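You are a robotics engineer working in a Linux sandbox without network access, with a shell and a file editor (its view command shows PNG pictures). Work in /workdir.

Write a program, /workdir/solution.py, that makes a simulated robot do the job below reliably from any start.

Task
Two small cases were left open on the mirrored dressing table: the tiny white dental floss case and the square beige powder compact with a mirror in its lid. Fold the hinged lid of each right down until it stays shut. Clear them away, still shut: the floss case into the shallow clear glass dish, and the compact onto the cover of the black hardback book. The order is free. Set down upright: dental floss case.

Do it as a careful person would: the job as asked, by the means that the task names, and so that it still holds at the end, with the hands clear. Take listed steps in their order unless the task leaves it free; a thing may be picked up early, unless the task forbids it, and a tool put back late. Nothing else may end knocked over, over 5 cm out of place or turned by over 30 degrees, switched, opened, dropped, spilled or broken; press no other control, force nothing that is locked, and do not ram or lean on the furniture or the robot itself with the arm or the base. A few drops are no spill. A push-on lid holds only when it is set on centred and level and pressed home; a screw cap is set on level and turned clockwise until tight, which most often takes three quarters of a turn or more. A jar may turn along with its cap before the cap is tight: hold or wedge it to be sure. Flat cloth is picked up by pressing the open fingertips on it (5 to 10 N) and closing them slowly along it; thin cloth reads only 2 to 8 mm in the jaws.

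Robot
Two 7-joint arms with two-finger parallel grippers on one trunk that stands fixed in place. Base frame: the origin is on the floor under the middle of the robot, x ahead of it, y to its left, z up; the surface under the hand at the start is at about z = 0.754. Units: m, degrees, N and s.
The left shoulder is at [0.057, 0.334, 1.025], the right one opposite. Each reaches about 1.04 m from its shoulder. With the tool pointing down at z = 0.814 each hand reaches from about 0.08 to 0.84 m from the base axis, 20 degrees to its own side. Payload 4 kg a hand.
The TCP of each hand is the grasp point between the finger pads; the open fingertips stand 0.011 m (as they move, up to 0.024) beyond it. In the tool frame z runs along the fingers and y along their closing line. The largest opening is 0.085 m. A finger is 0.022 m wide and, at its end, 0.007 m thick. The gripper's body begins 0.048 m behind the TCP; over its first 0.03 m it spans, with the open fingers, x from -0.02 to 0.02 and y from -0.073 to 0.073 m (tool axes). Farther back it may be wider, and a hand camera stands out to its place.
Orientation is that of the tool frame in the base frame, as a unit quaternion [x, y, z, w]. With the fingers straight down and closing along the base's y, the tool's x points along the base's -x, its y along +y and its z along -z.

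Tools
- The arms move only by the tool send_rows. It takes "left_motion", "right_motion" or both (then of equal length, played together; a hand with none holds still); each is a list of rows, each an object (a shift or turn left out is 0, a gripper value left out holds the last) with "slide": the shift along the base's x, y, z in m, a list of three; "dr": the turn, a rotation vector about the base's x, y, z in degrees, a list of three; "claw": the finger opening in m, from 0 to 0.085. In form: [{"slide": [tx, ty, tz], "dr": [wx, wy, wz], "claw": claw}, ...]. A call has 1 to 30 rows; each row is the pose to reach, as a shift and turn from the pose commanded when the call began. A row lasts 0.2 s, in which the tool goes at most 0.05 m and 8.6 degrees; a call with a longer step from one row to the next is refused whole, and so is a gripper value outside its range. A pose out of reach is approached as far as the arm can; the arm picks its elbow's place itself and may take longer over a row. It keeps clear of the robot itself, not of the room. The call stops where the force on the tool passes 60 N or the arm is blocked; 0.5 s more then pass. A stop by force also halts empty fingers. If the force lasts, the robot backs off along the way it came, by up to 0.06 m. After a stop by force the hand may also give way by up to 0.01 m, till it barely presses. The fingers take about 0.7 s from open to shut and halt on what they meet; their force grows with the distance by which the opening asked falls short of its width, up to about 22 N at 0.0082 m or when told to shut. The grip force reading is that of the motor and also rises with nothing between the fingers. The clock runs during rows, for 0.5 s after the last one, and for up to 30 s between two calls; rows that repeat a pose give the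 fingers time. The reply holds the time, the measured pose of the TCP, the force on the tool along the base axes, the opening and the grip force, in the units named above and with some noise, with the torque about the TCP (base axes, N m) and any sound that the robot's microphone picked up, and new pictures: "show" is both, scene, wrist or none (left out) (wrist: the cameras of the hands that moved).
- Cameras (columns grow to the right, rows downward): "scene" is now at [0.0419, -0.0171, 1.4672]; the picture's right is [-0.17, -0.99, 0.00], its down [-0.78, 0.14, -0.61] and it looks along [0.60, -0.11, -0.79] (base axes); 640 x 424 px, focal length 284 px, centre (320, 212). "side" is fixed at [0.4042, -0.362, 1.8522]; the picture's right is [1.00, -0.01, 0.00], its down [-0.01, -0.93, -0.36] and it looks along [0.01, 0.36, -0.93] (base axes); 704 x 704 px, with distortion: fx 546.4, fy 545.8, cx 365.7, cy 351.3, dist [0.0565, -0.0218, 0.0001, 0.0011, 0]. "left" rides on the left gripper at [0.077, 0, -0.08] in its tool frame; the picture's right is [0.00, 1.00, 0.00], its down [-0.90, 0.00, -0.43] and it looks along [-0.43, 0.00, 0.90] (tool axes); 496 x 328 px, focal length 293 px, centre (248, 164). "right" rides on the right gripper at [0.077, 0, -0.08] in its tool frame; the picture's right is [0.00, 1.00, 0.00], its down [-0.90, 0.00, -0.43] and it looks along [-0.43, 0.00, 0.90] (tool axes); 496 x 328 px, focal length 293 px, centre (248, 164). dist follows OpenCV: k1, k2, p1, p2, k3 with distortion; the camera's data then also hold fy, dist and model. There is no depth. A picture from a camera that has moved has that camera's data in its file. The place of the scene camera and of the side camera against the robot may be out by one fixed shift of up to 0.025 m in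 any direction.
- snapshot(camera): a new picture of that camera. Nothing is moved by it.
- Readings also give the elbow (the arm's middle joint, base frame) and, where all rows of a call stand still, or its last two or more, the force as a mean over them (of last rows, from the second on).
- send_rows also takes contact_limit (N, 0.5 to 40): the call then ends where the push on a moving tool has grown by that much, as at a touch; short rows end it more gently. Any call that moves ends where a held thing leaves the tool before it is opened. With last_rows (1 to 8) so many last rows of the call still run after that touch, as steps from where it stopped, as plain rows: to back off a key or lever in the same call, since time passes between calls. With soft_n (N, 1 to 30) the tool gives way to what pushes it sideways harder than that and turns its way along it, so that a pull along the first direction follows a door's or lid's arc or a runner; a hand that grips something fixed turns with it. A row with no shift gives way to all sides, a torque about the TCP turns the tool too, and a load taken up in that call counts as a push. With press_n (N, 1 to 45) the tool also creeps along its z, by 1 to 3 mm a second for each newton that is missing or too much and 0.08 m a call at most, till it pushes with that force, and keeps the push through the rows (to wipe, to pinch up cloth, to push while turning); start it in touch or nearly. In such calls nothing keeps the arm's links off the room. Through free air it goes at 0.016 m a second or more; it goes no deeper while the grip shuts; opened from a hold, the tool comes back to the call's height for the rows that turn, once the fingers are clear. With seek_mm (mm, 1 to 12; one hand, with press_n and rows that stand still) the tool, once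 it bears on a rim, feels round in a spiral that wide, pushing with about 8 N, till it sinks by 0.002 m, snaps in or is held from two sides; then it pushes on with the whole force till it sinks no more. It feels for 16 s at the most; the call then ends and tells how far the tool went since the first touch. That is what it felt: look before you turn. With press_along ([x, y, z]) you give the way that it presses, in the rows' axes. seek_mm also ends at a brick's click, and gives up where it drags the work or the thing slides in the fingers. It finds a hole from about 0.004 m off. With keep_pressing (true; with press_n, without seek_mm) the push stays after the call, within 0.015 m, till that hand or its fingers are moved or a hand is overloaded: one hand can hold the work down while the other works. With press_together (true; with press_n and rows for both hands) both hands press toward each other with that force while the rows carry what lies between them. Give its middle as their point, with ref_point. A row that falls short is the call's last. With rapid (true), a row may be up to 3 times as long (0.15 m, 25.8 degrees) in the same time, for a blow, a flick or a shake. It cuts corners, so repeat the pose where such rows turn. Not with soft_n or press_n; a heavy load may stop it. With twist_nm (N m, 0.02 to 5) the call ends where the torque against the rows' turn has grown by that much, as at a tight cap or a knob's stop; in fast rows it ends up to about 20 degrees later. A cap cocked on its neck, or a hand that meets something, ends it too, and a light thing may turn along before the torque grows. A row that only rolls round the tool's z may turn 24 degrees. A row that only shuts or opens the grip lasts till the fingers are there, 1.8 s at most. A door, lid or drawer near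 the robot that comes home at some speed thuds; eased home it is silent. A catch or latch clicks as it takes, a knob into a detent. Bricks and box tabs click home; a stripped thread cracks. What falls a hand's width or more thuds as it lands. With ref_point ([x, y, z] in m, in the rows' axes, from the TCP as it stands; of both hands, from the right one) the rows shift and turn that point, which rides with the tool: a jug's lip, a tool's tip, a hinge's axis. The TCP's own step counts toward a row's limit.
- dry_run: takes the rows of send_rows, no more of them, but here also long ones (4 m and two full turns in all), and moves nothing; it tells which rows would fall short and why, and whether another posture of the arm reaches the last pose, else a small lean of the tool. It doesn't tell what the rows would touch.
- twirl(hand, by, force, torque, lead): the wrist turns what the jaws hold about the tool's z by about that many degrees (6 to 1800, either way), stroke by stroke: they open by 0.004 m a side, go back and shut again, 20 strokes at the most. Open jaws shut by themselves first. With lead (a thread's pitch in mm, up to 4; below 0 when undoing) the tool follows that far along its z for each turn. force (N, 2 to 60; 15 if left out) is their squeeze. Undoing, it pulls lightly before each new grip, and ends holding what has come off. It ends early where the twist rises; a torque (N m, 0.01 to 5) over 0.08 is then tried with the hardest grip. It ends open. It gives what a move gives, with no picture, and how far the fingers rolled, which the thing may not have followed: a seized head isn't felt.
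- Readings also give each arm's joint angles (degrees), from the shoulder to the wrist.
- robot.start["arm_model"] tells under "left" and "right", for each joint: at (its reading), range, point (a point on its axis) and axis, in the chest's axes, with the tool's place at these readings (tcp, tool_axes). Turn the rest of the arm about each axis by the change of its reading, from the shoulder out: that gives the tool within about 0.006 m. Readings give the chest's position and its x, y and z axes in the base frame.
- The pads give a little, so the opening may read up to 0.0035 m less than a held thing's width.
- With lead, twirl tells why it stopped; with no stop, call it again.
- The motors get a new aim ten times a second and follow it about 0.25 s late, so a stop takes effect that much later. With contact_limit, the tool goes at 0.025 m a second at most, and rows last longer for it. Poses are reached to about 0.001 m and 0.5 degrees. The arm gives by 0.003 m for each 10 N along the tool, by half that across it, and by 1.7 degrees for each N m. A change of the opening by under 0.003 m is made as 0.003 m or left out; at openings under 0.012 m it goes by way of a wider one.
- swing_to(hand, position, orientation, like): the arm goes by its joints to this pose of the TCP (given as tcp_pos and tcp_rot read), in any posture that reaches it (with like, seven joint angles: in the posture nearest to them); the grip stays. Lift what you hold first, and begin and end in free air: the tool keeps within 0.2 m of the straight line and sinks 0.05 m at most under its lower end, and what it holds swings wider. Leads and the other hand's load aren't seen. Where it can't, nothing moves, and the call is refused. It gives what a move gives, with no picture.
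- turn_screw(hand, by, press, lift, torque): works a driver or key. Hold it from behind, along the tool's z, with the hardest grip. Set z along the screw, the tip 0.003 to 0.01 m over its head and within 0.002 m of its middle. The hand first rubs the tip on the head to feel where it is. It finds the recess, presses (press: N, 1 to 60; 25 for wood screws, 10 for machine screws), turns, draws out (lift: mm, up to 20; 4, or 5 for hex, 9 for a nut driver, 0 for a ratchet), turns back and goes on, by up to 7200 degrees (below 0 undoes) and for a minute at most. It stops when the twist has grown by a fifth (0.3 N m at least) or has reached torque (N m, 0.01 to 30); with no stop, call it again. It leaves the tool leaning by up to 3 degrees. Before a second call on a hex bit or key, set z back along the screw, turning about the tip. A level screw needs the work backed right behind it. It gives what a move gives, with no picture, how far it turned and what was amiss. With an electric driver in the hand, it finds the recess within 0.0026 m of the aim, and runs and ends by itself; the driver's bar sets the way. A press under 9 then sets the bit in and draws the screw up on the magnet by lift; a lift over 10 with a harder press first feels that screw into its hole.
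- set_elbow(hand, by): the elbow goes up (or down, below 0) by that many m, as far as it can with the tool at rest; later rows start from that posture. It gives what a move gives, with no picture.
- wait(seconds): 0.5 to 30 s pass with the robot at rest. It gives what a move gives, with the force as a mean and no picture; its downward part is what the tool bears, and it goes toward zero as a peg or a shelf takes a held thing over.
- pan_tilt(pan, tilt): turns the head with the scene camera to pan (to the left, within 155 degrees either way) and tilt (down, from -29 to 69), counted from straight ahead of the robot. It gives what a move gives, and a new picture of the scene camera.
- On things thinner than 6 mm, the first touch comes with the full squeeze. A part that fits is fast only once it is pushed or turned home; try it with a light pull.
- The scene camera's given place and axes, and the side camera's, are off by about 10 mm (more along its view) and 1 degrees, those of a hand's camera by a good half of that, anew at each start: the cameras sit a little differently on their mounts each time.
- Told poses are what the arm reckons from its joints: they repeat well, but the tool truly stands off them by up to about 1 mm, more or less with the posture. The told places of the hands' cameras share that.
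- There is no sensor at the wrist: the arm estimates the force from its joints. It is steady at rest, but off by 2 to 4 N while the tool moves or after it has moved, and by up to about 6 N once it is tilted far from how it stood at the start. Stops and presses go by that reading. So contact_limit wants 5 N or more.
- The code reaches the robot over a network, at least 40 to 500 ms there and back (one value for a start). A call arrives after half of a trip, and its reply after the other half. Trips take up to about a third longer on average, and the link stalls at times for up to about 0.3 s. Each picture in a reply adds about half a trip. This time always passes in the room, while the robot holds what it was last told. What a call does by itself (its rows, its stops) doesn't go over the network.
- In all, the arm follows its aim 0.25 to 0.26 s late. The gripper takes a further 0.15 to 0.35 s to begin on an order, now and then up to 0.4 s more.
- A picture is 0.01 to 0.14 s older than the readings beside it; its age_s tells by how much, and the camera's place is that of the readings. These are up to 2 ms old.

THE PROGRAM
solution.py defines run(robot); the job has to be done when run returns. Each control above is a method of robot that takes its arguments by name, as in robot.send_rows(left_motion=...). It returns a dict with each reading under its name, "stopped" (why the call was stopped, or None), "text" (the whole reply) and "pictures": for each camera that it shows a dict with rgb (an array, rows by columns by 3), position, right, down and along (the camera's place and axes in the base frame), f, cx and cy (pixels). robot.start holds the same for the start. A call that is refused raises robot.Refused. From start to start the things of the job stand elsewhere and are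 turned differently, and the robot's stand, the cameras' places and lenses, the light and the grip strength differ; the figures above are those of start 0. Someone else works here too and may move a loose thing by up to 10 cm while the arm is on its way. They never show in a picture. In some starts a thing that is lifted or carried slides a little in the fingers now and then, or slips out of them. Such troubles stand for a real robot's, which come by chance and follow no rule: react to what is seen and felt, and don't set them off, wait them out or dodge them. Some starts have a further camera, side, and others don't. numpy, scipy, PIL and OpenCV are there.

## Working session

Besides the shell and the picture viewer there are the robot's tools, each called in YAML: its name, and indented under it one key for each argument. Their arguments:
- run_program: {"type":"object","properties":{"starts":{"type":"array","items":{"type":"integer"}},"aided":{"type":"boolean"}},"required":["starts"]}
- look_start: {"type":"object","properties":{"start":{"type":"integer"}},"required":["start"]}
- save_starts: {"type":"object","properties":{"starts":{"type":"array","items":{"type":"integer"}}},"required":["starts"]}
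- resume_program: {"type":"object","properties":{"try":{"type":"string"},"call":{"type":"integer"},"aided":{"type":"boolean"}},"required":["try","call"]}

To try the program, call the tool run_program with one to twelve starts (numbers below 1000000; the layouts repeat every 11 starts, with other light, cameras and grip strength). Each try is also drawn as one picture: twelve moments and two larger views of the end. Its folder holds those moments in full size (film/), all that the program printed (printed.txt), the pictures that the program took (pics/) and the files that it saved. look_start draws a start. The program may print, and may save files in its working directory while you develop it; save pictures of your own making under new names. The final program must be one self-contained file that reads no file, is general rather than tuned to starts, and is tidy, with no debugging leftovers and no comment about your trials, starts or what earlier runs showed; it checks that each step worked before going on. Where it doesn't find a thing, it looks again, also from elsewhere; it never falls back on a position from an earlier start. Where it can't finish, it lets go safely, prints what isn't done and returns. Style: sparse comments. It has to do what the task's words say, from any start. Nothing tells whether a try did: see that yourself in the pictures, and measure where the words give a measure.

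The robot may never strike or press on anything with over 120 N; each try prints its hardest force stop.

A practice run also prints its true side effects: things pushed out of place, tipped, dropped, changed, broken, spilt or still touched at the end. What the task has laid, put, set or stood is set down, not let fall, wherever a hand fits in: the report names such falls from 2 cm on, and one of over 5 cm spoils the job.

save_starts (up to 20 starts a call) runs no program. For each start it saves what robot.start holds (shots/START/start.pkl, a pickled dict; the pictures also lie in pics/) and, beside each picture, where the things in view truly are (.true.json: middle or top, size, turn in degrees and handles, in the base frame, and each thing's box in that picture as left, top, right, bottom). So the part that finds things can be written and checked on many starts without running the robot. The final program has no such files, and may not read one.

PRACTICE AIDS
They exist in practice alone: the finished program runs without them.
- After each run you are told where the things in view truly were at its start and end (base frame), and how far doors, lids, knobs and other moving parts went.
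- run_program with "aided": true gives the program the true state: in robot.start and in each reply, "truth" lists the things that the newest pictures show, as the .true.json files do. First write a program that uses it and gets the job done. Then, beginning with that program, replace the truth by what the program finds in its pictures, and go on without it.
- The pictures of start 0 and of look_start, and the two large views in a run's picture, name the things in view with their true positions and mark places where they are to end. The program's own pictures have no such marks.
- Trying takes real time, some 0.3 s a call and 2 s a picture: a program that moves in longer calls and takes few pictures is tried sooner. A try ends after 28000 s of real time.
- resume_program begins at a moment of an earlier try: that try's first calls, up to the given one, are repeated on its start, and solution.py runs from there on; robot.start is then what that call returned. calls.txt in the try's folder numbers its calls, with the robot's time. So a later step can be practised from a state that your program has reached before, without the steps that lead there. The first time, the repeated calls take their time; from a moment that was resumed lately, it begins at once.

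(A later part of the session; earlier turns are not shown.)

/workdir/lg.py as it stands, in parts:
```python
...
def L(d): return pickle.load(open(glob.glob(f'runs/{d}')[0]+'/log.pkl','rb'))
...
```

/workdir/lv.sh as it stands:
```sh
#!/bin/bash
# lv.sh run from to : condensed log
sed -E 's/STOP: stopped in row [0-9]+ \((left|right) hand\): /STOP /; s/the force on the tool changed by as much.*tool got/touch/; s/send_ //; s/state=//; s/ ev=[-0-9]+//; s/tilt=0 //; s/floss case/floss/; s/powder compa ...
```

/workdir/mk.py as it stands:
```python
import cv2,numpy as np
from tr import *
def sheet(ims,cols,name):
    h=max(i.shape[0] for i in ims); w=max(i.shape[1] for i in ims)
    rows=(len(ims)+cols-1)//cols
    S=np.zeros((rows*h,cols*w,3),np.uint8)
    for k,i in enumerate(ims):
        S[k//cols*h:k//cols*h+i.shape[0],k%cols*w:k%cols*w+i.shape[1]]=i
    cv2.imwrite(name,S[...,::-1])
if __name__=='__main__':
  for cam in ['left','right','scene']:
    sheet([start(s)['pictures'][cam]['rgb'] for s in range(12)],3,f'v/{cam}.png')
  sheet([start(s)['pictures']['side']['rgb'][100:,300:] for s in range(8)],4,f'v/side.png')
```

```bash
cd /workdir && ./lv.sh 020_start103 0 175 | grep -v '  #\|CHECK.*True\|>> press_down\|FIND [bg]' | cut -c1-150; python - <<'EOF'
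from lg import *
E=L('020_start103'); print([ (e['truth'].get('wooden incense holder') or {}).get('centre') for e in (E[3],E[20],E[-1])])
EOF
python lg.py 019_start109 24,25,26,27,32,33,34,37 'dental floss case' 40
```

```text
  78.5 FIND floss [0, 1, 2, 3, 4, 5] 100 [0.5327, -0.2829, 0.7557] h=-35.8 sc=0.43 | true [0.534, -0.283, 0.767] h=-37 z=[0.754, 0.781] lid=103.3
 102.7 FIND floss [9, 10, 11] 100 [0.5325, -0.2831, 0.7526] h=-37.3 sc=0.52 | true [0.534, -0.283, 0.767] h=-37 z=[0.754, 0.781] lid=103.3
 102.7 >> fold_floss
 102.7 !! fold_floss there is no room for the hand
 109.4 FIND floss [12, 13, 14] 100 [0.5324, -0.283, 0.7523] h=-37.3 sc=0.53 | true [0.534, -0.283, 0.767] h=-37 z=[0.754, 0.781] lid=103.3
 109.4 >> fold_floss
 109.4 !! fold_floss there is no room for the hand
 116.2 FIND floss [15, 16, 17] 100 [0.5324, -0.2829, 0.7527] h=-37.0 sc=0.52 | true [0.534, -0.283, 0.767] h=-37 z=[0.754, 0.781] lid=103.3
 116.2 >> make_room
 137.8 FIND floss [20, 21, 22] 100 [0.5336, -0.2434, 0.7534] h=-36.6 sc=0.55 | true [0.535, -0.244, 0.767] h=-37 z=[0.754, 0.781] lid=101.3
 137.8 >> fold_floss
 162.6 FIND floss [25, 26, 27] 50 [0.536, -0.2452, 0.752] h=-36.3 sc=0.52 | true [0.537, -0.245, 0.767] h=-37 z=[0.754, 0.781] lid=48.7
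 162.6 >> fold_floss
[[0.662, -0.197, 0.763], [0.662, -0.197, 0.763], [0.662, -0.197, 0.763]]
```

View /workdir/v/a.png

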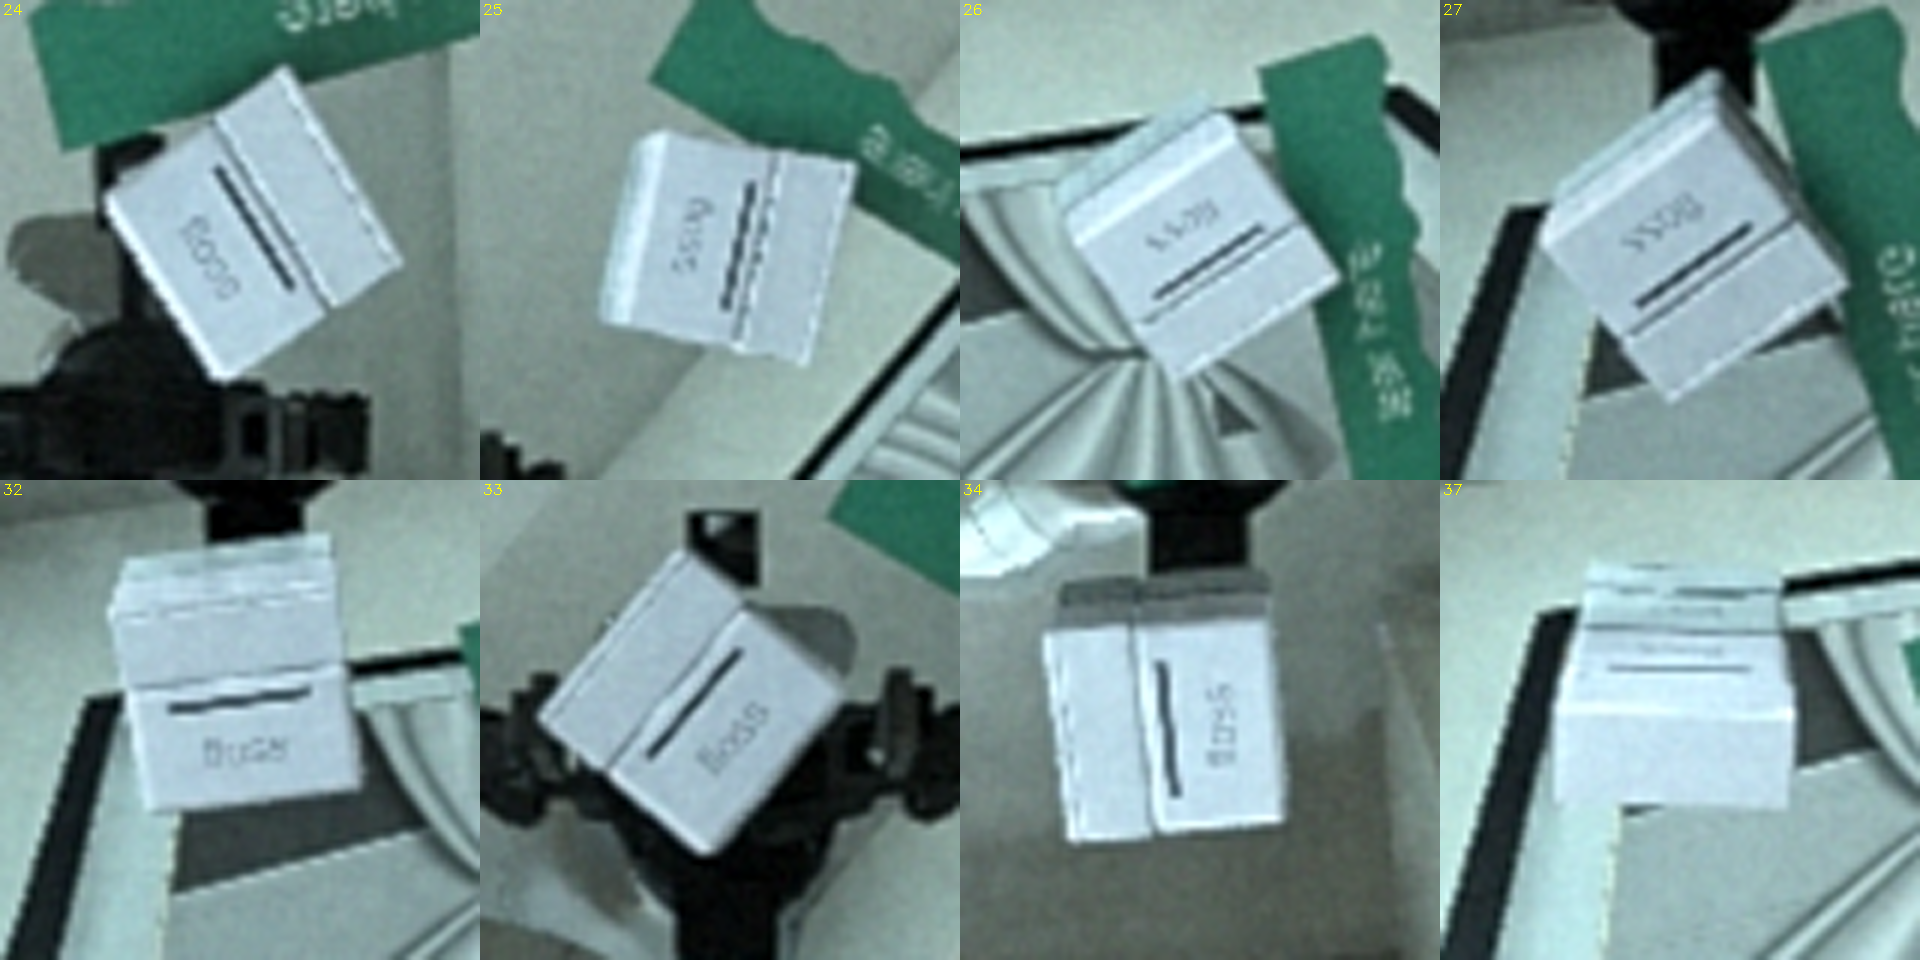

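```bash
cd /workdir && wc -l main.py && sed -n 1,330p main.py
```

```text
915 main.py
"""Shuts the floss case and the powder compact, and clears them into the dish and onto the book."""
from collections import namedtuple
from functools import lru_cache
from itertools import product

import cv2
import numpy as np
from scipy.ndimage import maximum_filter1d
from scipy.optimize import least_squares
from scipy.spatial.transform import Rotation as Rot

UP = np.array([0.0, 0.0, 1.0])
LEVEL = Rot.identity()
DOWN = Rot.from_quat([0, 1, 0, 0])
CAMERA_AT, CAMERA_WAY = np.array([0.077, 0, -0.08]), np.array([-0.43, 0, 0.9])
WIDE = 0.085
FALLEN, SHUT, AJAR = -1, 0, 20
LID_ANGLES = tuple(range(0, 121, 10))


class Setback(Exception):
    """A step did not turn out as planned."""


class NoRoom(Setback):
    """The hand would touch something else."""


def spin(heading):
    return Rot.from_euler("z", heading, degrees=True)


def tilt(angle):
    return Rot.from_euler("y", angle, degrees=True)


def aim(yaw, pitch=0.0):
    return spin(yaw) * tilt(pitch) * DOWN


def yaw_of(turn):
    x, y, _ = turn.apply([0, 1, 0])
    return np.degrees(np.arctan2(-x, y))


def wrap(angle, period=360):
    return (angle + period / 2) % period - period / 2


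def tip_length(opening):
    return np.interp(opening, [0, 0.015, 0.034, 0.05, 0.068, WIDE], [0.0237, 0.024, 0.0229, 0.0207, 0.0166, 0.0107])


def hand_boxes(opening):
    """Boxes (two corners, tool frame) round the hand; the first four are the fingers."""
    gap, knuckle = opening / 2, 0.064 + 0.11 * opening
    finger = [((-0.011, gap, -0.015), (0.011, gap + 0.009, tip_length(opening))), ((-0.016, gap, -0.04), (0.016, gap + 0.028, -0.012))]
    body = [((-0.02, -knuckle, -0.09), (0.02, knuckle, -0.04)), ((-0.04, -0.04, -0.25), (0.04, 0.04, -0.078)),
            ((0.04, -0.02, -0.14), (0.097, 0.02, -0.06))]
    return np.sort(np.vstack([finger, np.array(finger) * [1, -1, 1], body]), axis=1)


# Pictures

class View:
    """A hand camera's picture; `mount` is that camera's shared shift and turn error."""

    def __init__(self, pic, mount, screens=()):
        self.rgb = np.ascontiguousarray(pic["rgb"])
        self.told_at = np.array(pic["position"], float)
        self.told_axes = np.array([pic["right"], pic["down"], pic["along"]], float).T
        self.f = np.array([pic["f"], pic.get("fy", pic["f"])], float)
        self.c = np.array([pic["cx"], pic["cy"]], float) - 0.5
        if "dist" in pic:
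            k = np.array([[self.f[0], 0, self.c[0]], [0, self.f[1], self.c[1]], [0, 0, 1]])
            self.rgb = cv2.undistort(self.rgb, k, np.array(pic["dist"], float))
        self.mount, self.screens, self.cache = mount, screens, {}

    def pose(self, mount=None):
        m = self.mount if mount is None else mount
        return self.told_at + self.told_axes @ m[:3], self.told_axes @ cv2.Rodrigues(m[3:])[0]

    def project(self, points):
        at, axes = self.pose()
        q = (points - at) @ axes
        return q[..., :2] / np.maximum(q[..., 2:], 1e-3) * self.f + self.c

    def rays(self, pixels, mount):
        d = np.column_stack([(pixels - self.c) / self.f, np.ones(len(pixels))])
        return d / np.linalg.norm(d, axis=1, keepdims=True) @ self.pose(mount)[1].T

    def clear(self):
        """1 where neither the fingers nor what they hold is in the way."""
        mask = np.ones(self.rgb.shape[:2], np.float32)
        for corners in self.screens:
            cv2.fillConvexPoly(mask, cv2.convexHull(np.clip(self.project(corners), -5000, 5000).astype(np.int32)), 0)
        return cv2.erode(mask, np.ones((7, 7), np.uint8))

    def edges(self, blur):
        """Edge direction as a doubled angle, of length 1 on any clear edge, and the clear mask."""
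        if "edges" not in self.cache:
            img = cv2.GaussianBlur(self.rgb.astype(np.float32), (0, 0), 0.7)
            gx, gy = cv2.Scharr(img, -1, 1, 0) / 32, cv2.Scharr(img, -1, 0, 1) / 32
            xx, yy, xy = (gx * gx).sum(2), (gy * gy).sum(2), (gx * gy).sum(2)
            peak = cv2.dilate(xx + yy, np.ones((3, 3), np.uint8)) + np.median(xx + yy) + 10
            self.cache["edges"] = np.dstack([(yy - xx) / peak, -2 * xy / peak, np.ones_like(xx)]) * self.clear()[..., None]
        if blur not in self.cache:
            self.cache[blur] = cv2.GaussianBlur(self.cache["edges"], (0, 0), blur) if blur else self.cache["edges"]
        return self.cache[blur]

    def features(self):
        """SIFT features, taken from the picture as it would look from straight above."""
        if "sift" not in self.cache:
            middle = self.told_at + self.told_axes[:, 2] * 0.3 / -self.told_axes[2, 2]
            steps = np.arange(-0.33, 0.33, 0.001)
            plane = middle + np.stack([*np.meshgrid(steps, steps), np.zeros((len(steps),) * 2)], -1)
            uv = self.project(plane).astype(np.float32)
            grey = cv2.createCLAHE(2.0, (4, 4)).apply(cv2.cvtColor(self.rgb, cv2.COLOR_RGB2GRAY))
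            flat = cv2.remap(grey, uv[..., 0], uv[..., 1], cv2.INTER_CUBIC, borderMode=cv2.BORDER_REPLICATE)
            inside = ((uv > 5) & (uv < np.array(grey.shape[::-1]) - 6)).all(-1).astype(np.uint8)
            sift = cv2.SIFT_create(contrastThreshold=0.025, enable_precise_upscale=True)
            found = sorted({(k.pt, k.size, k.octave) for k in sift.detect(flat, inside)})
            keys, looks = sift.compute(flat, [cv2.KeyPoint(*pt, size, 0, 0, octave) for pt, size, octave in found])
            offsets = np.array([(*k.pt, 0) for k in keys]).reshape(-1, 3) * 0.001 + [steps[0], steps[0], 0]
            self.cache["sift"] = self.project(middle + offsets), looks
        return self.cache["sift"]


def ray_gaps(pairs, mount):
    """By how many pixels the rays of matched features miss each other."""
    gaps = []
    for a, b, pa, pb in pairs:
        ra, rb = a.rays(pa, mount), b.rays(pb, mount)
        base = b.pose(mount)[0] - a.pose(mount)[0]
        na, nb = np.cross(base, ra), np.cross(base, rb)
        gaps.append(a.f[0] * (na * rb).sum(1) / np.sqrt((na ** 2 + nb ** 2).sum(1)))
    return np.concatenate(gaps)


def calibrate(views):
    """Fits the camera's mounting error to features seen from several turns of the wrist."""
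    mount, pairs = views[0].mount, []
    for i, a in enumerate(views):
        for b in views[:i]:
            (ka, da), (kb, db) = a.features(), b.features()
            if min(len(ka), len(kb)) < 10 or np.linalg.norm(a.told_at - b.told_at) < 0.03:
                continue
            good = [m for m, n in cv2.BFMatcher().knnMatch(da, db, k=2) if m.distance < 0.75 * n.distance]
            if not good:
                continue
            pa, pb = ka[[m.queryIdx for m in good]], kb[[m.trainIdx for m in good]]
            keep = (np.abs(ray_gaps([(a, b, pa, pb)], mount)) < 20) & (np.linalg.norm(pa - pb, axis=1) > 3)
            if keep.sum() >= 5:
                pairs.append((a, b, pa[keep], pb[keep]))
    if not pairs:
        return
    spread = np.array([0.005] * 3 + [0.01] * 3)

    def residuals(x, scale):
        gaps = ray_gaps(pairs, x * spread) / scale
        return np.concatenate([np.sign(gaps) * np.sqrt(np.log1p(gaps ** 2)), x])

    x = mount / spread
    for scale in (4.0, 1.5, 0.7):
        x = least_squares(residuals, x, max_nfev=15, args=(scale,)).x
    if (np.abs(ray_gaps(pairs, x * spread)) < 1).sum() >= 40:
        mount[:] = x * spread


# Finding things

# Rounds of a fit: the picture's blur, the share of the spread that is searched, and the number of trials.
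ROUGH = ((2.0, 1, 300), (1.0, 0.4, 120), (1.0, 0.15, 60))
FINE = ((2.0, 1, 600), (2.0, 0.45, 280), (1.0, 0.25, 240), (0, 0.12, 160), (0, 0.06, 80), (0, 0.03, 80))


class Shape:
    """The edges of boxes (turn, middle, size), circles (turn, middle, radius) and lines, as short strokes."""

    def __init__(self, step, boxes=(), circles=(), lines=()):
        self.step = step
        self.boxes = [(turn.as_matrix(), np.array(middle), np.array(size) / 2) for turn, middle, size in boxes]
        points, ways, lines = [], [], list(lines)
        for (turn, middle, half), axis, signs in product(self.boxes, range(3), product((1.0, -1.0), repeat=2)):
            lines.append([middle + turn @ (np.insert(signs, axis, end) * half) for end in (-1, 1)])
        for a, b in np.array(lines):
            for t in np.linspace(0, 1, int(np.linalg.norm(b - a) / step) + 2)[1:-1]:
                points.append(a + t * (b - a))
                ways.append((b - a) / np.linalg.norm(b - a))
        for turn, middle, radius in circles:
            for a in np.linspace(0, 2 * np.pi, int(2 * np.pi * radius / step), endpoint=False):
                points.append(middle + turn.apply([radius * np.cos(a), radius * np.sin(a), 0]))
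                ways.append(turn.apply([-np.sin(a), np.cos(a), 0]))
        self.points, self.ways = np.array(points, np.float32), np.array(ways, np.float32)

    def seen_from(self, eye):
        seen = np.ones(len(self.points), bool)
        for turn, middle, half in self.boxes:
            start, way = (self.points - middle) @ turn, (eye - self.points) @ turn + 1e-9
            a, b = (-half + 1e-4 - start) / way, (half - 1e-4 - start) / way
            seen &= np.maximum(np.minimum(a, b).max(1), 0) > np.maximum(a, b).min(1)
        return seen


def match(views, shape, poses, blur=0):
    """For poses (x, y, z, heading): the share of the shape's edges that the views show, and their length."""
    turns, hits, clear, whole = spin(poses[:, 3]).as_matrix(), 0, 0, 0
    for view in views:
        at, axes = view.pose()
        seen = shape.seen_from((at - poses[0, :3]) @ turns[0])
        if not seen.any():
            continue
        to_camera = (turns.transpose(0, 2, 1) @ axes).astype(np.float32)
        q = shape.points[seen] @ to_camera + ((poses[:, None, :3] - at) @ axes).astype(np.float32)
        way, depth = shape.ways[seen] @ to_camera, np.maximum(q[..., 2], 0.01)
        x, y = q[..., 0] / depth, q[..., 1] / depth
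        du, dv = way[..., 0] - x * way[..., 2], way[..., 1] - y * way[..., 2]
        (fx, fy), (cx, cy) = view.f.tolist(), view.c.tolist()
        edge = cv2.remap(view.edges(blur), x * fx + cx, y * fy + cy, cv2.INTER_LINEAR)
        length = np.sqrt(du * du + dv * dv + 1e-9)
        hits = hits + ((edge[..., 0] * (du * du - dv * dv) + edge[..., 1] * 2 * du * dv) / length).sum(1)
        clear, whole = clear + (edge[..., 2] * length).sum(1), whole + length.sum(1)
    counted = np.maximum(clear, 0.5 * whole)
    return hits / counted, counted * shape.step / len(views)


class Thing(namedtuple("Thing", "kind state pose score length")):
    """A fitted thing. A case's state is its lid's angle, with the heading from hinge to clasp, or FALLEN, with that from foot to lid."""

    @property
    def at(self):
        return self.pose[:3]

    @property
    def evidence(self):
        return self.score ** 3 * self.length

    def point(self, local):
        return self.at + spin(self.pose[3]).apply(local)

    def recast(self, state, turn):
        """Another reading of the same sight, which leaves the most striking part where it is."""
        heading, anchor = self.pose[3] + turn, getattr(self.kind, "anchor", lambda _: np.zeros(3))
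        return state, [*(self.point(anchor(self.state)) - spin(heading).apply(anchor(state))), heading]


def fit(views, kind, state, pose, spread, rounds=FINE):
    """Moves the shape within the spread until its edges lie on those of the pictures."""
    rng, best, shape = np.random.default_rng(0), np.array([pose], float), kind.shape(state)
    for blur, share, count in rounds:
        steps = rng.uniform(-1, 1, (len(best), count // len(best), 4)) * spread * share
        poses = np.vstack([best, (best[:, None] + steps).reshape(-1, 4)])
        scores, lengths = match(views, shape, poses, blur)
        order = np.argsort(-scores)[:4]
        best = poses[order]
    return Thing(kind, state, best[0], scores[order[0]], lengths[order[0]])


def patches(views, tint, size, area, levels, count):
    """Where a level rectangle of this tint stands out in all views, as (x, y, z, heading)."""
    cell = min(size) / 6
    xs, ys = np.arange(*area[0], cell), np.arange(*area[1], cell)
    reach = int(np.hypot(*size) / 2 / cell) + 4
    grid = np.mgrid[-reach:reach + 1, -reach:reach + 1].transpose(1, 2, 0) * cell
    tints = [np.where(view.clear() > 0, tint(*cv2.split(view.rgb.astype(np.float32))), np.nan) for view in views]
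    trials, maps = [], []
    for z in levels:
        plane = np.stack([*np.meshgrid(xs, ys, indexing="ij"), np.full((len(xs), len(ys)), z)], -1)
        layers = [cv2.remap(img, view.project(plane).astype(np.float32), None, cv2.INTER_LINEAR, borderValue=np.nan)
                  for view, img in zip(views, tints)]
        covered = np.isfinite(layers).sum(0) >= min(2, len(views))
        if not covered.any():
            continue
        common = np.fmin.reduce(layers)
        common = np.nan_to_num(common, nan=np.nanmedian(common))
        for heading in range(0, 90 if size[0] == size[1] else 180, 15):
            local = grid @ spin(heading).as_matrix()[:2, :2]
            out = (np.abs(local) - np.array(size) / 2) / cell
            band = (out.max(-1) > 0.3) & (out.max(-1) < 2.5)
            parts = [out.max(-1) < 0] + [band & (out.argmax(-1) == k) & (local[..., k] * s > 0) for k in (0, 1) for s in (1, -1)]
            inside, *around = [cv2.filter2D(common, -1, part / part.sum()) for part in parts]
            maps.append(np.where(covered, inside - (np.mean(around, 0) + np.max(around, 0)) / 2, 0))
            trials.append((z, heading))
    found = []
    if maps:
        best, which = np.max(maps, 0), np.argmax(maps, 0)
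        floor = 0.4 * best.max()
        while len(found) < count and best.max() > max(floor, 5):
            i, j = np.unravel_index(best.argmax(), best.shape)
            found.append(np.array([xs[i], ys[j], *trials[which[i, j]]]))
            best[max(i - 5, 0):i + 6, max(j - 5, 0):j + 6] = 0
    return found


def lid_frame(hinge, angle):
    return lambda offset, size: (tilt(-angle), hinge + tilt(-angle).apply(offset), size)


class Floss:
    name, least, distance = "floss case", 0.27, 0.24
    hinge, height = np.array([-0.0075, 0, 0.0213]), 0.0344
    spread = np.array([0.005, 0.005, 0.008, 12])
    states, turns = (*LID_ANGLES, FALLEN), range(0, 360, 90)

    @staticmethod
    @lru_cache(None)
    def shape(angle):
        if angle == FALLEN:
            seam = [([x, -0.016, 0.0155], [x, 0.016, 0.0155]) for x in (0.0033, 0.0049)]
            return Shape(0.002, [(LEVEL, [0, 0, 0.00775], [0.0344, 0.0338, 0.0155])], lines=seam)
        if angle == SHUT:
            return Shape(0.002, [(LEVEL, [0, 0, 0.0172], [0.0155, 0.0338, 0.0344])])
        return Shape(0.002, [(LEVEL, [0, 0, 0.01065], [0.0155, 0.0335, 0.0213]), (LEVEL, [0, 0, 0.0247], [0.007, 0.0235, 0.0055]),
                             lid_frame(Floss.hinge, angle)([0.0075, 0, 0.0065], [0.0155, 0.034, 0.013])])

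    @staticmethod
    def anchor(angle):
        return [0, 0, 0.009] if angle == FALLEN else Floss.hinge + tilt(-angle).apply([0.0075, 0, 0.0065])

    @staticmethod
    def guesses(views, area):
        def white(r, g, b):
            return np.clip(3 * b - 2 * g, 60, 255)

        for x, y, z, heading in patches(views, white, (0.014, 0.034), area, np.arange(0.775, 0.855, 0.014), 4):
            yield SHUT, [x, y, z - Floss.height, heading]
            for (angle, ahead), way in product(((100, 0.0167), (50, 0.007)), (heading, heading + 180)):
                yield angle, [*([x, y, z] + spin(way).apply([ahead, 0, -Floss.height])), way]
        for x, y, z, heading in patches(views, white, (0.034, 0.034), area, np.arange(0.77, 0.83, 0.012), 3):
            for way in range(0, 360, 90):
```

```bash
cd /workdir && sed -n 330,640p main.py
```

```text
            for way in range(0, 360, 90):
                yield FALLEN, [x, y, z - 0.0155, heading + way]
                yield 50, [x, y, z - 0.025, heading + way]


class Compact:
    name, least, distance = "powder compact", 0.27, 0.29
    hinge, height = np.array([-0.034, 0, 0.011]), 0.0166
    spread = np.array([0.01, 0.01, 0.01, 14])
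    states, turns = LID_ANGLES, range(0, 360, 90)

    @staticmethod
    @lru_cache(None)
    def shape(angle):
        if angle == SHUT:
            return Shape(0.004, [(LEVEL, [0, 0, 0.0083], [0.0675, 0.0675, 0.014])])
        lid = lid_frame(Compact.hinge, angle)
        return Shape(0.004, [(LEVEL, [0, 0, 0.0055], [0.0675, 0.0675, 0.008]), lid([0.034, 0, 0.0028], [0.0675, 0.0675, 0.0038])],
                     [(LEVEL, [0, 0, 0.0115], 0.0267), lid([0.034, 0, 0], 0.0277)])

    @staticmethod
    def guesses(views, area):
        def beige(r, g, b):
            return np.clip(4 * r - 2 * g - b, 60, 400)

        for level in np.arange(0.77, 0.92, 0.014):
            for (x, y, z, _), heading in product(patches(views, beige, (0.07, 0.07), area, (level,), 2), np.arange(0, 90, 22.5)):
                yield SHUT, [x, y, z - Compact.height, heading]
                for way in Compact.turns:
                    yield 100, [x, y, z - Compact.hinge[2], heading + way]


class Dish:
    name, least, distance = "glass dish", 0.12, 0.26
    spread = np.array([0.005, 0.005, 0.012, 0])
    states = turns = (0,)

    @staticmethod
    @lru_cache(None)
    def shape(_):
        return Shape(0.005, circles=[(LEVEL, [0, 0, 0.001], 0.024), (LEVEL, [0, 0, -0.001], 0.028), (LEVEL, [0, 0, 0.03], 0.044)])

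    @staticmethod
    def guesses(views, area):
        places = np.array(list(product(np.arange(*area[0], 0.003), np.arange(*area[1], 0.003), (0.76, 0.78, 0.8, 0.82), (0,))))
        scores = np.concatenate([match(views, Dish.shape(0), part, 1.5)[0] for part in np.array_split(places, len(places) // 4000 + 1)])
        for _ in range(5):
            best = places[scores.argmax()]
            scores[np.linalg.norm(places[:, :2] - best[:2], axis=1) < 0.012] = -1
            yield 0, best


class Book:
    name, least, distance = "black book", 0.25, 0.31
    size = (0.139, 0.2)
    spread = np.array([0.02, 0.02, 0.02, 10])
    states = turns = (0,)

    @staticmethod
    @lru_cache(None)
    def shape(_):
        return Shape(0.006, [(LEVEL, [0, 0, -0.006], [*Book.size, 0.012])])

    @staticmethod
    def guesses(views, area):
        def black(r, g, b):
            return np.clip(r + b - 3 * g, -100, 0)

        for pose, z in product(patches(views, black, Book.size, area, (0.87,), 1), (0.85, 0.87, 0.89)):
            yield 0, [*pose[:2], z, pose[3]]


class BottleCap:
    name, least = "bottle", 0.25
    spread = np.array([0.005, 0.005, 0.012, 0])
    states = turns = (0,)

    @staticmethod
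    @lru_cache(None)
    def shape(_):
        return Shape(0.002, circles=[(LEVEL, [0, 0, 0], 0.0122)])

    @staticmethod
    def guesses(views, area):
        for z in np.arange(0.92, 0.98, 0.012):
            for pose in patches(views, lambda r, g, b: b - r, (0.022, 0.022), area, (z,), 2):
                yield 0, pose


class Step:
    """The edge of the raised part of the table that the dish stands on."""
    shape = Shape(0.005, lines=[([-0.1, 0, 0], [0.1, 0, 0])])


def find(views, kind, area, last=None):
    """The best fit of this kind of thing in the area, or None."""
    def merit(thing):
        turned_round = last and min(last.state, thing.state) > AJAR and abs(wrap(thing.pose[3] - last.pose[3])) > 120
        return thing.evidence * (0.6 if turned_round or SHUT < thing.state <= AJAR else 1)

    def best_of(guesses, spread):
        rough = sorted((fit(views, kind, state, pose, spread, ROUGH) for state, pose in guesses), key=merit)
        return max((fit(views, kind, thing.state, thing.pose, spread * 0.7) for thing in rough[-10:]), key=merit)

    some_states = {FALLEN, SHUT, AJAR, 60, 100} & set(kind.states)
    guesses = list(kind.guesses(views, area)) + [(state, last.pose) for state in some_states if last]
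    if not guesses:
        return None
    best = best_of(guesses, kind.spread)
    best = best_of([best.recast(state, turn) for state in some_states | {best.state} for turn in kind.turns], kind.spread)
    best = best_of([best.recast(state, 0) for state in kind.states], kind.spread / 2)
    best = fit(views, kind, best.state, best.pose, kind.spread / 3)
    if kind is Compact and last and best.state == SHUT:
        best.pose[3] = last.pose[3] + wrap(best.pose[3] - last.pose[3], 90)
    return best if best.score >= kind.least else None


def find_step(views, case, dish):
    """Where it is not seen, the step is taken to be right beside the case."""
    nearest = case.at[1] - 0.04
    poses = np.array([[0.6, y, dish.at[2], turn] for y in np.arange(nearest, dish.at[1] - 0.3, -0.0005) for turn in range(-6, 7)])
    scores = match(views, Step.shape, poses)[0] * (poses[:, 1] > dish.at[1] + 0.03)
    return Thing(Step, 0, poses[scores.argmax()] if scores.max() > 0.42 else np.array([0.6, nearest, dish.at[2], 0]), scores.max(), 0.2)


def bulk(thing):
    """Points on the outside of something that the hand has to keep off."""
    if thing.kind is Step:
        section = [(0, z) for z in np.arange(0, -0.05, -0.008)] + [(y, 0) for y in np.arange(-0.015, -0.1, -0.015)]
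        return thing.point([(x, y, z) for x in np.arange(-0.2, 0.15, 0.008) for y, z in section])
    if thing.kind is Book:
        steps = np.linspace(-0.55, 0.55, 15)
        return thing.point([(a * Book.size[0], b * Book.size[1], z) for a, b, z in product(steps, steps, (0, -0.03, -0.06))])
    rings = [(0.044, 0.031)] if thing.kind is Dish else [(0.013 if z > -0.025 else 0.023, z) for z in np.arange(0, -0.15, -0.008)]
    return np.vstack([thing.point(spin(np.arange(0, 360, 10)).apply([radius, 0, z])) for radius, z in rings])


# The arm

class Hand:
    def __init__(self, robot, side, home, posture, yaws, cruise, clutter, surveys, area):
        self.robot, self.side, self.home, self.posture = robot, side, home, posture
        self.yaws, self.cruise, self.clutter, self.surveys, self.area = yaws, cruise, clutter, surveys, area
        self.outward = np.sign(home[1])
        self.mount, self.views, self.around, self.alarms = np.zeros(6), [], {}, 0
        self.load = self.held_at = None
        self.note(robot.start, True)

    def note(self, reply, adopt):
        self.reply, self.opening = reply, reply[self.side + "_grip_width"]
        self.true_at, self.true_turn = np.array(reply[self.side + "_tcp_pos"]), Rot.from_quat(reply[self.side + "_tcp_rot"])
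        if adopt:
            self.at, self.turn = self.true_at, self.true_turn

    def play(self, poses, claw=None, **options):
        """Runs through the poses; tells whether the last one was reached."""
        for first in range(0, len(poses), 30):
            rows = [{"slide": (at - self.at).tolist(), "dr": (turn * self.turn.inv()).as_rotvec(degrees=True).tolist(),
                     **({} if claw is None else {"claw": claw})} for at, turn in poses[first:first + 30]]
            reply = self.robot.send_rows(**{self.side + "_motion": rows}, **options)
            self.at, self.turn = poses[first:first + 30][-1]
            self.note(reply, False)
            astray = np.linalg.norm(self.at - self.true_at) > 0.006 or (self.turn * self.true_turn.inv()).magnitude() > np.radians(2.5)
            if reply["stopped"] or astray:
                self.note(reply, True)
            if self.load is not None:
                self.held_at = self.true_at
                if self.opening < self.load[1, 1] - self.load[0, 1] - 0.008:
                    self.load = None
                    raise Setback("it slipped out of the fingers")
            if reply["stopped"] or astray:
                return False
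        return True

    def line(self, start, goal, step=0.04):
        """Poses between two poses, turning the way that the wrist can go."""
        middle = aim(np.mean(self.yaws))
        a, b = ((turn * middle.inv()).as_rotvec(degrees=True) for turn in (start[1], goal[1]))
        count = int(max(1, np.ceil(np.linalg.norm(goal[0] - start[0]) / step), np.ceil(np.linalg.norm(b - a) / 8)))
        return [(start[0] + (goal[0] - start[0]) * t, Rot.from_rotvec(a + (b - a) * t, degrees=True) * middle)
                for t in np.linspace(0, 1, count + 1)[1:]]

    def move(self, *goals, step=0.04, rest=0, **options):
        poses = [(self.at, self.turn)]
        for goal in goals:
            poses += self.line(poses[-1], goal, step)
        return self.play(poses[1:] + poses[-1:] * rest, **options)

    def must_move(self, *goals, **options):
        if not self.move(*goals, **options):
            raise Setback("the arm did not get there")

    def travel(self, at, turn, height, **options):
        """Goes up to at least that height, across and down again."""
        height = max(height, min(at[2], self.at[2]))
        start, end = (np.array([*p[:2], max(p[2], height)]) for p in (self.at, at))
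        goals = [(start, self.turn)] * bool(start[2] > self.at[2]) + [(end, turn)] + [(at, turn)] * bool(end[2] > at[2])
        self.must_move(*goals, rest=1, **options)

    def feel(self, at, limit, step=0.003):
        """Goes towards the place until it is stopped twice at one spot; tells whether it was."""
        for _ in range(4):
            before = self.true_at
            if self.move((at, self.turn), step=step, contact_limit=limit):
                return False
            if np.linalg.norm(self.true_at - before) < 0.002:
                break
        return True

    def set_claw(self, opening):
        self.play([(self.at, self.turn)] * 2, claw=opening)

    def view(self):
        """The picture of the last move if it took one, else a new one."""
        if self.side not in self.reply.get("pictures", {}):
            self.play([(self.at, self.turn)], show="wrist")
        boxes = list(hand_boxes(self.opening)[:4]) + ([] if self.load is None else [self.load])
        screens = [self.true_at + self.true_turn.apply(list(product(*box.T))) for box in boxes]
        return View(self.reply["pictures"][self.side], self.mount, screens)

    def look(self, sights):
        """Pictures from sights (target, distance, yaw, pitch); the first ones also calibrate the camera."""
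        views = []
        for target, distance, yaw, pitch in sights:
            turn = aim(yaw, pitch)
            at = np.array(target) - turn.apply(CAMERA_WAY * distance + CAMERA_AT)
            at[2] = max(at[2], self.cruise)
            try:
                self.travel(at, turn, self.cruise, show="wrist", claw=WIDE if self.load is None else None)
            except Setback:
                if self.reply["stopped"]:
                    raise
            views.append(self.view())
        if len(self.views) < 9:
            self.views += views
            calibrate(self.views)
        return views

    def facing(self, heading, period):
        """The yaws within the wrist's range that line up with the heading."""
        return np.arange(self.yaws[0] + (heading - self.yaws[0]) % period, self.yaws[1], period)

    def clearances(self, places, turn, opening):
        """The gap between the hand, with its load, and the things around, at each of these places."""
        boxes = np.array(list(hand_boxes(opening)) + ([] if self.load is None else [self.load]))
        points = np.vstack([bulk(thing) for thing in self.around.values()] + [[[0, 0, 0]]])
        axes = turn.as_matrix()
        local = (points @ axes - (np.array(places) @ axes)[:, None])[:, :, None]
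        out = np.maximum(boxes[:, 0] - local, local - boxes[:, 1])
        return (np.linalg.norm(np.maximum(out, 0), axis=3) + np.minimum(out.max(3), 0)).min((1, 2))

    def choose(self, plans, opening):
        """Of plans (drawback, poses), the one that best keeps off the things around, also on the way down."""
        rated = []
        for drawback, poses in plans:
            gaps = [self.clearances(poses[0][0] + np.outer(np.arange(0, 0.12, 0.02), UP), poses[0][1], opening).min()]
            gaps += [self.clearances([at], turn, opening)[0] for at, turn in poses[::-3]]
            if min(gaps) > 0:
                rated.append((min(*gaps, 0.015) - drawback, poses))
        if not rated:
            raise NoRoom("there is no room for the hand")
        return max(rated, key=lambda plan: plan[0])[1]

    def rise(self, height):
        """Goes straight up; a load that is still held is first lowered till it rests, and let go."""
        if self.load is not None:
            self.load = None
            self.feel(self.at - UP * 0.3, 6, step=0.005)
            self.set_claw(min(self.opening + 0.016, WIDE))
        if self.at[2] < height:
            self.move((np.array([*self.at[:2], height]), self.turn))

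    def go_home(self):
        self.rise(self.home[2])
        if self.at[0] > 0.47:
            self.move((np.array([0.47, *self.at[1:]]), self.turn))
        turn = aim(self.outward * 30)
        try:
            self.note(self.robot.swing_to(hand=self.side, position=self.home, orientation=turn.as_quat().tolist(), like=self.posture), True)
        except self.robot.Refused:
            self.move((np.array(self.home), turn))


# The job

def close_look(hand, kind, at):
    angles = [(5, -11), (30, -24), (58, -18)] if at[0] > 0.64 else [(8, 6), (50, 20), (95, 6)]
    if abs(yaw_of(hand.turn)) > 50:
        angles.reverse()
    return hand.look([(at + UP * 0.02, kind.distance, hand.outward * yaw, pitch) for yaw, pitch in angles])


def near(at, reach):
    return [(at[0] - reach, at[0] + reach), (at[1] - reach, at[1] + reach)]


def locate(hand, kind, last):
    """Looks closely where the thing last was; if it is gone, searches the table from other places."""
    for shift in (None, (0, 0), (0.04, 0.08), (-0.04, -0.08)):
        if shift:
            views = hand.look([(np.add(target, [*shift, 0]), *rest) for target, *rest in hand.surveys])
            last = find(views, kind, hand.area)
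        for _ in range(2):
            if last:
                before, last = last, find(close_look(hand, kind, last.at), kind, near(last.at, 0.2 if kind is Book else 0.13), last)
                if last and np.linalg.norm(last.at - before.at) < 0.05:
                    return last
    return None


def still_there(hand, thing):
```

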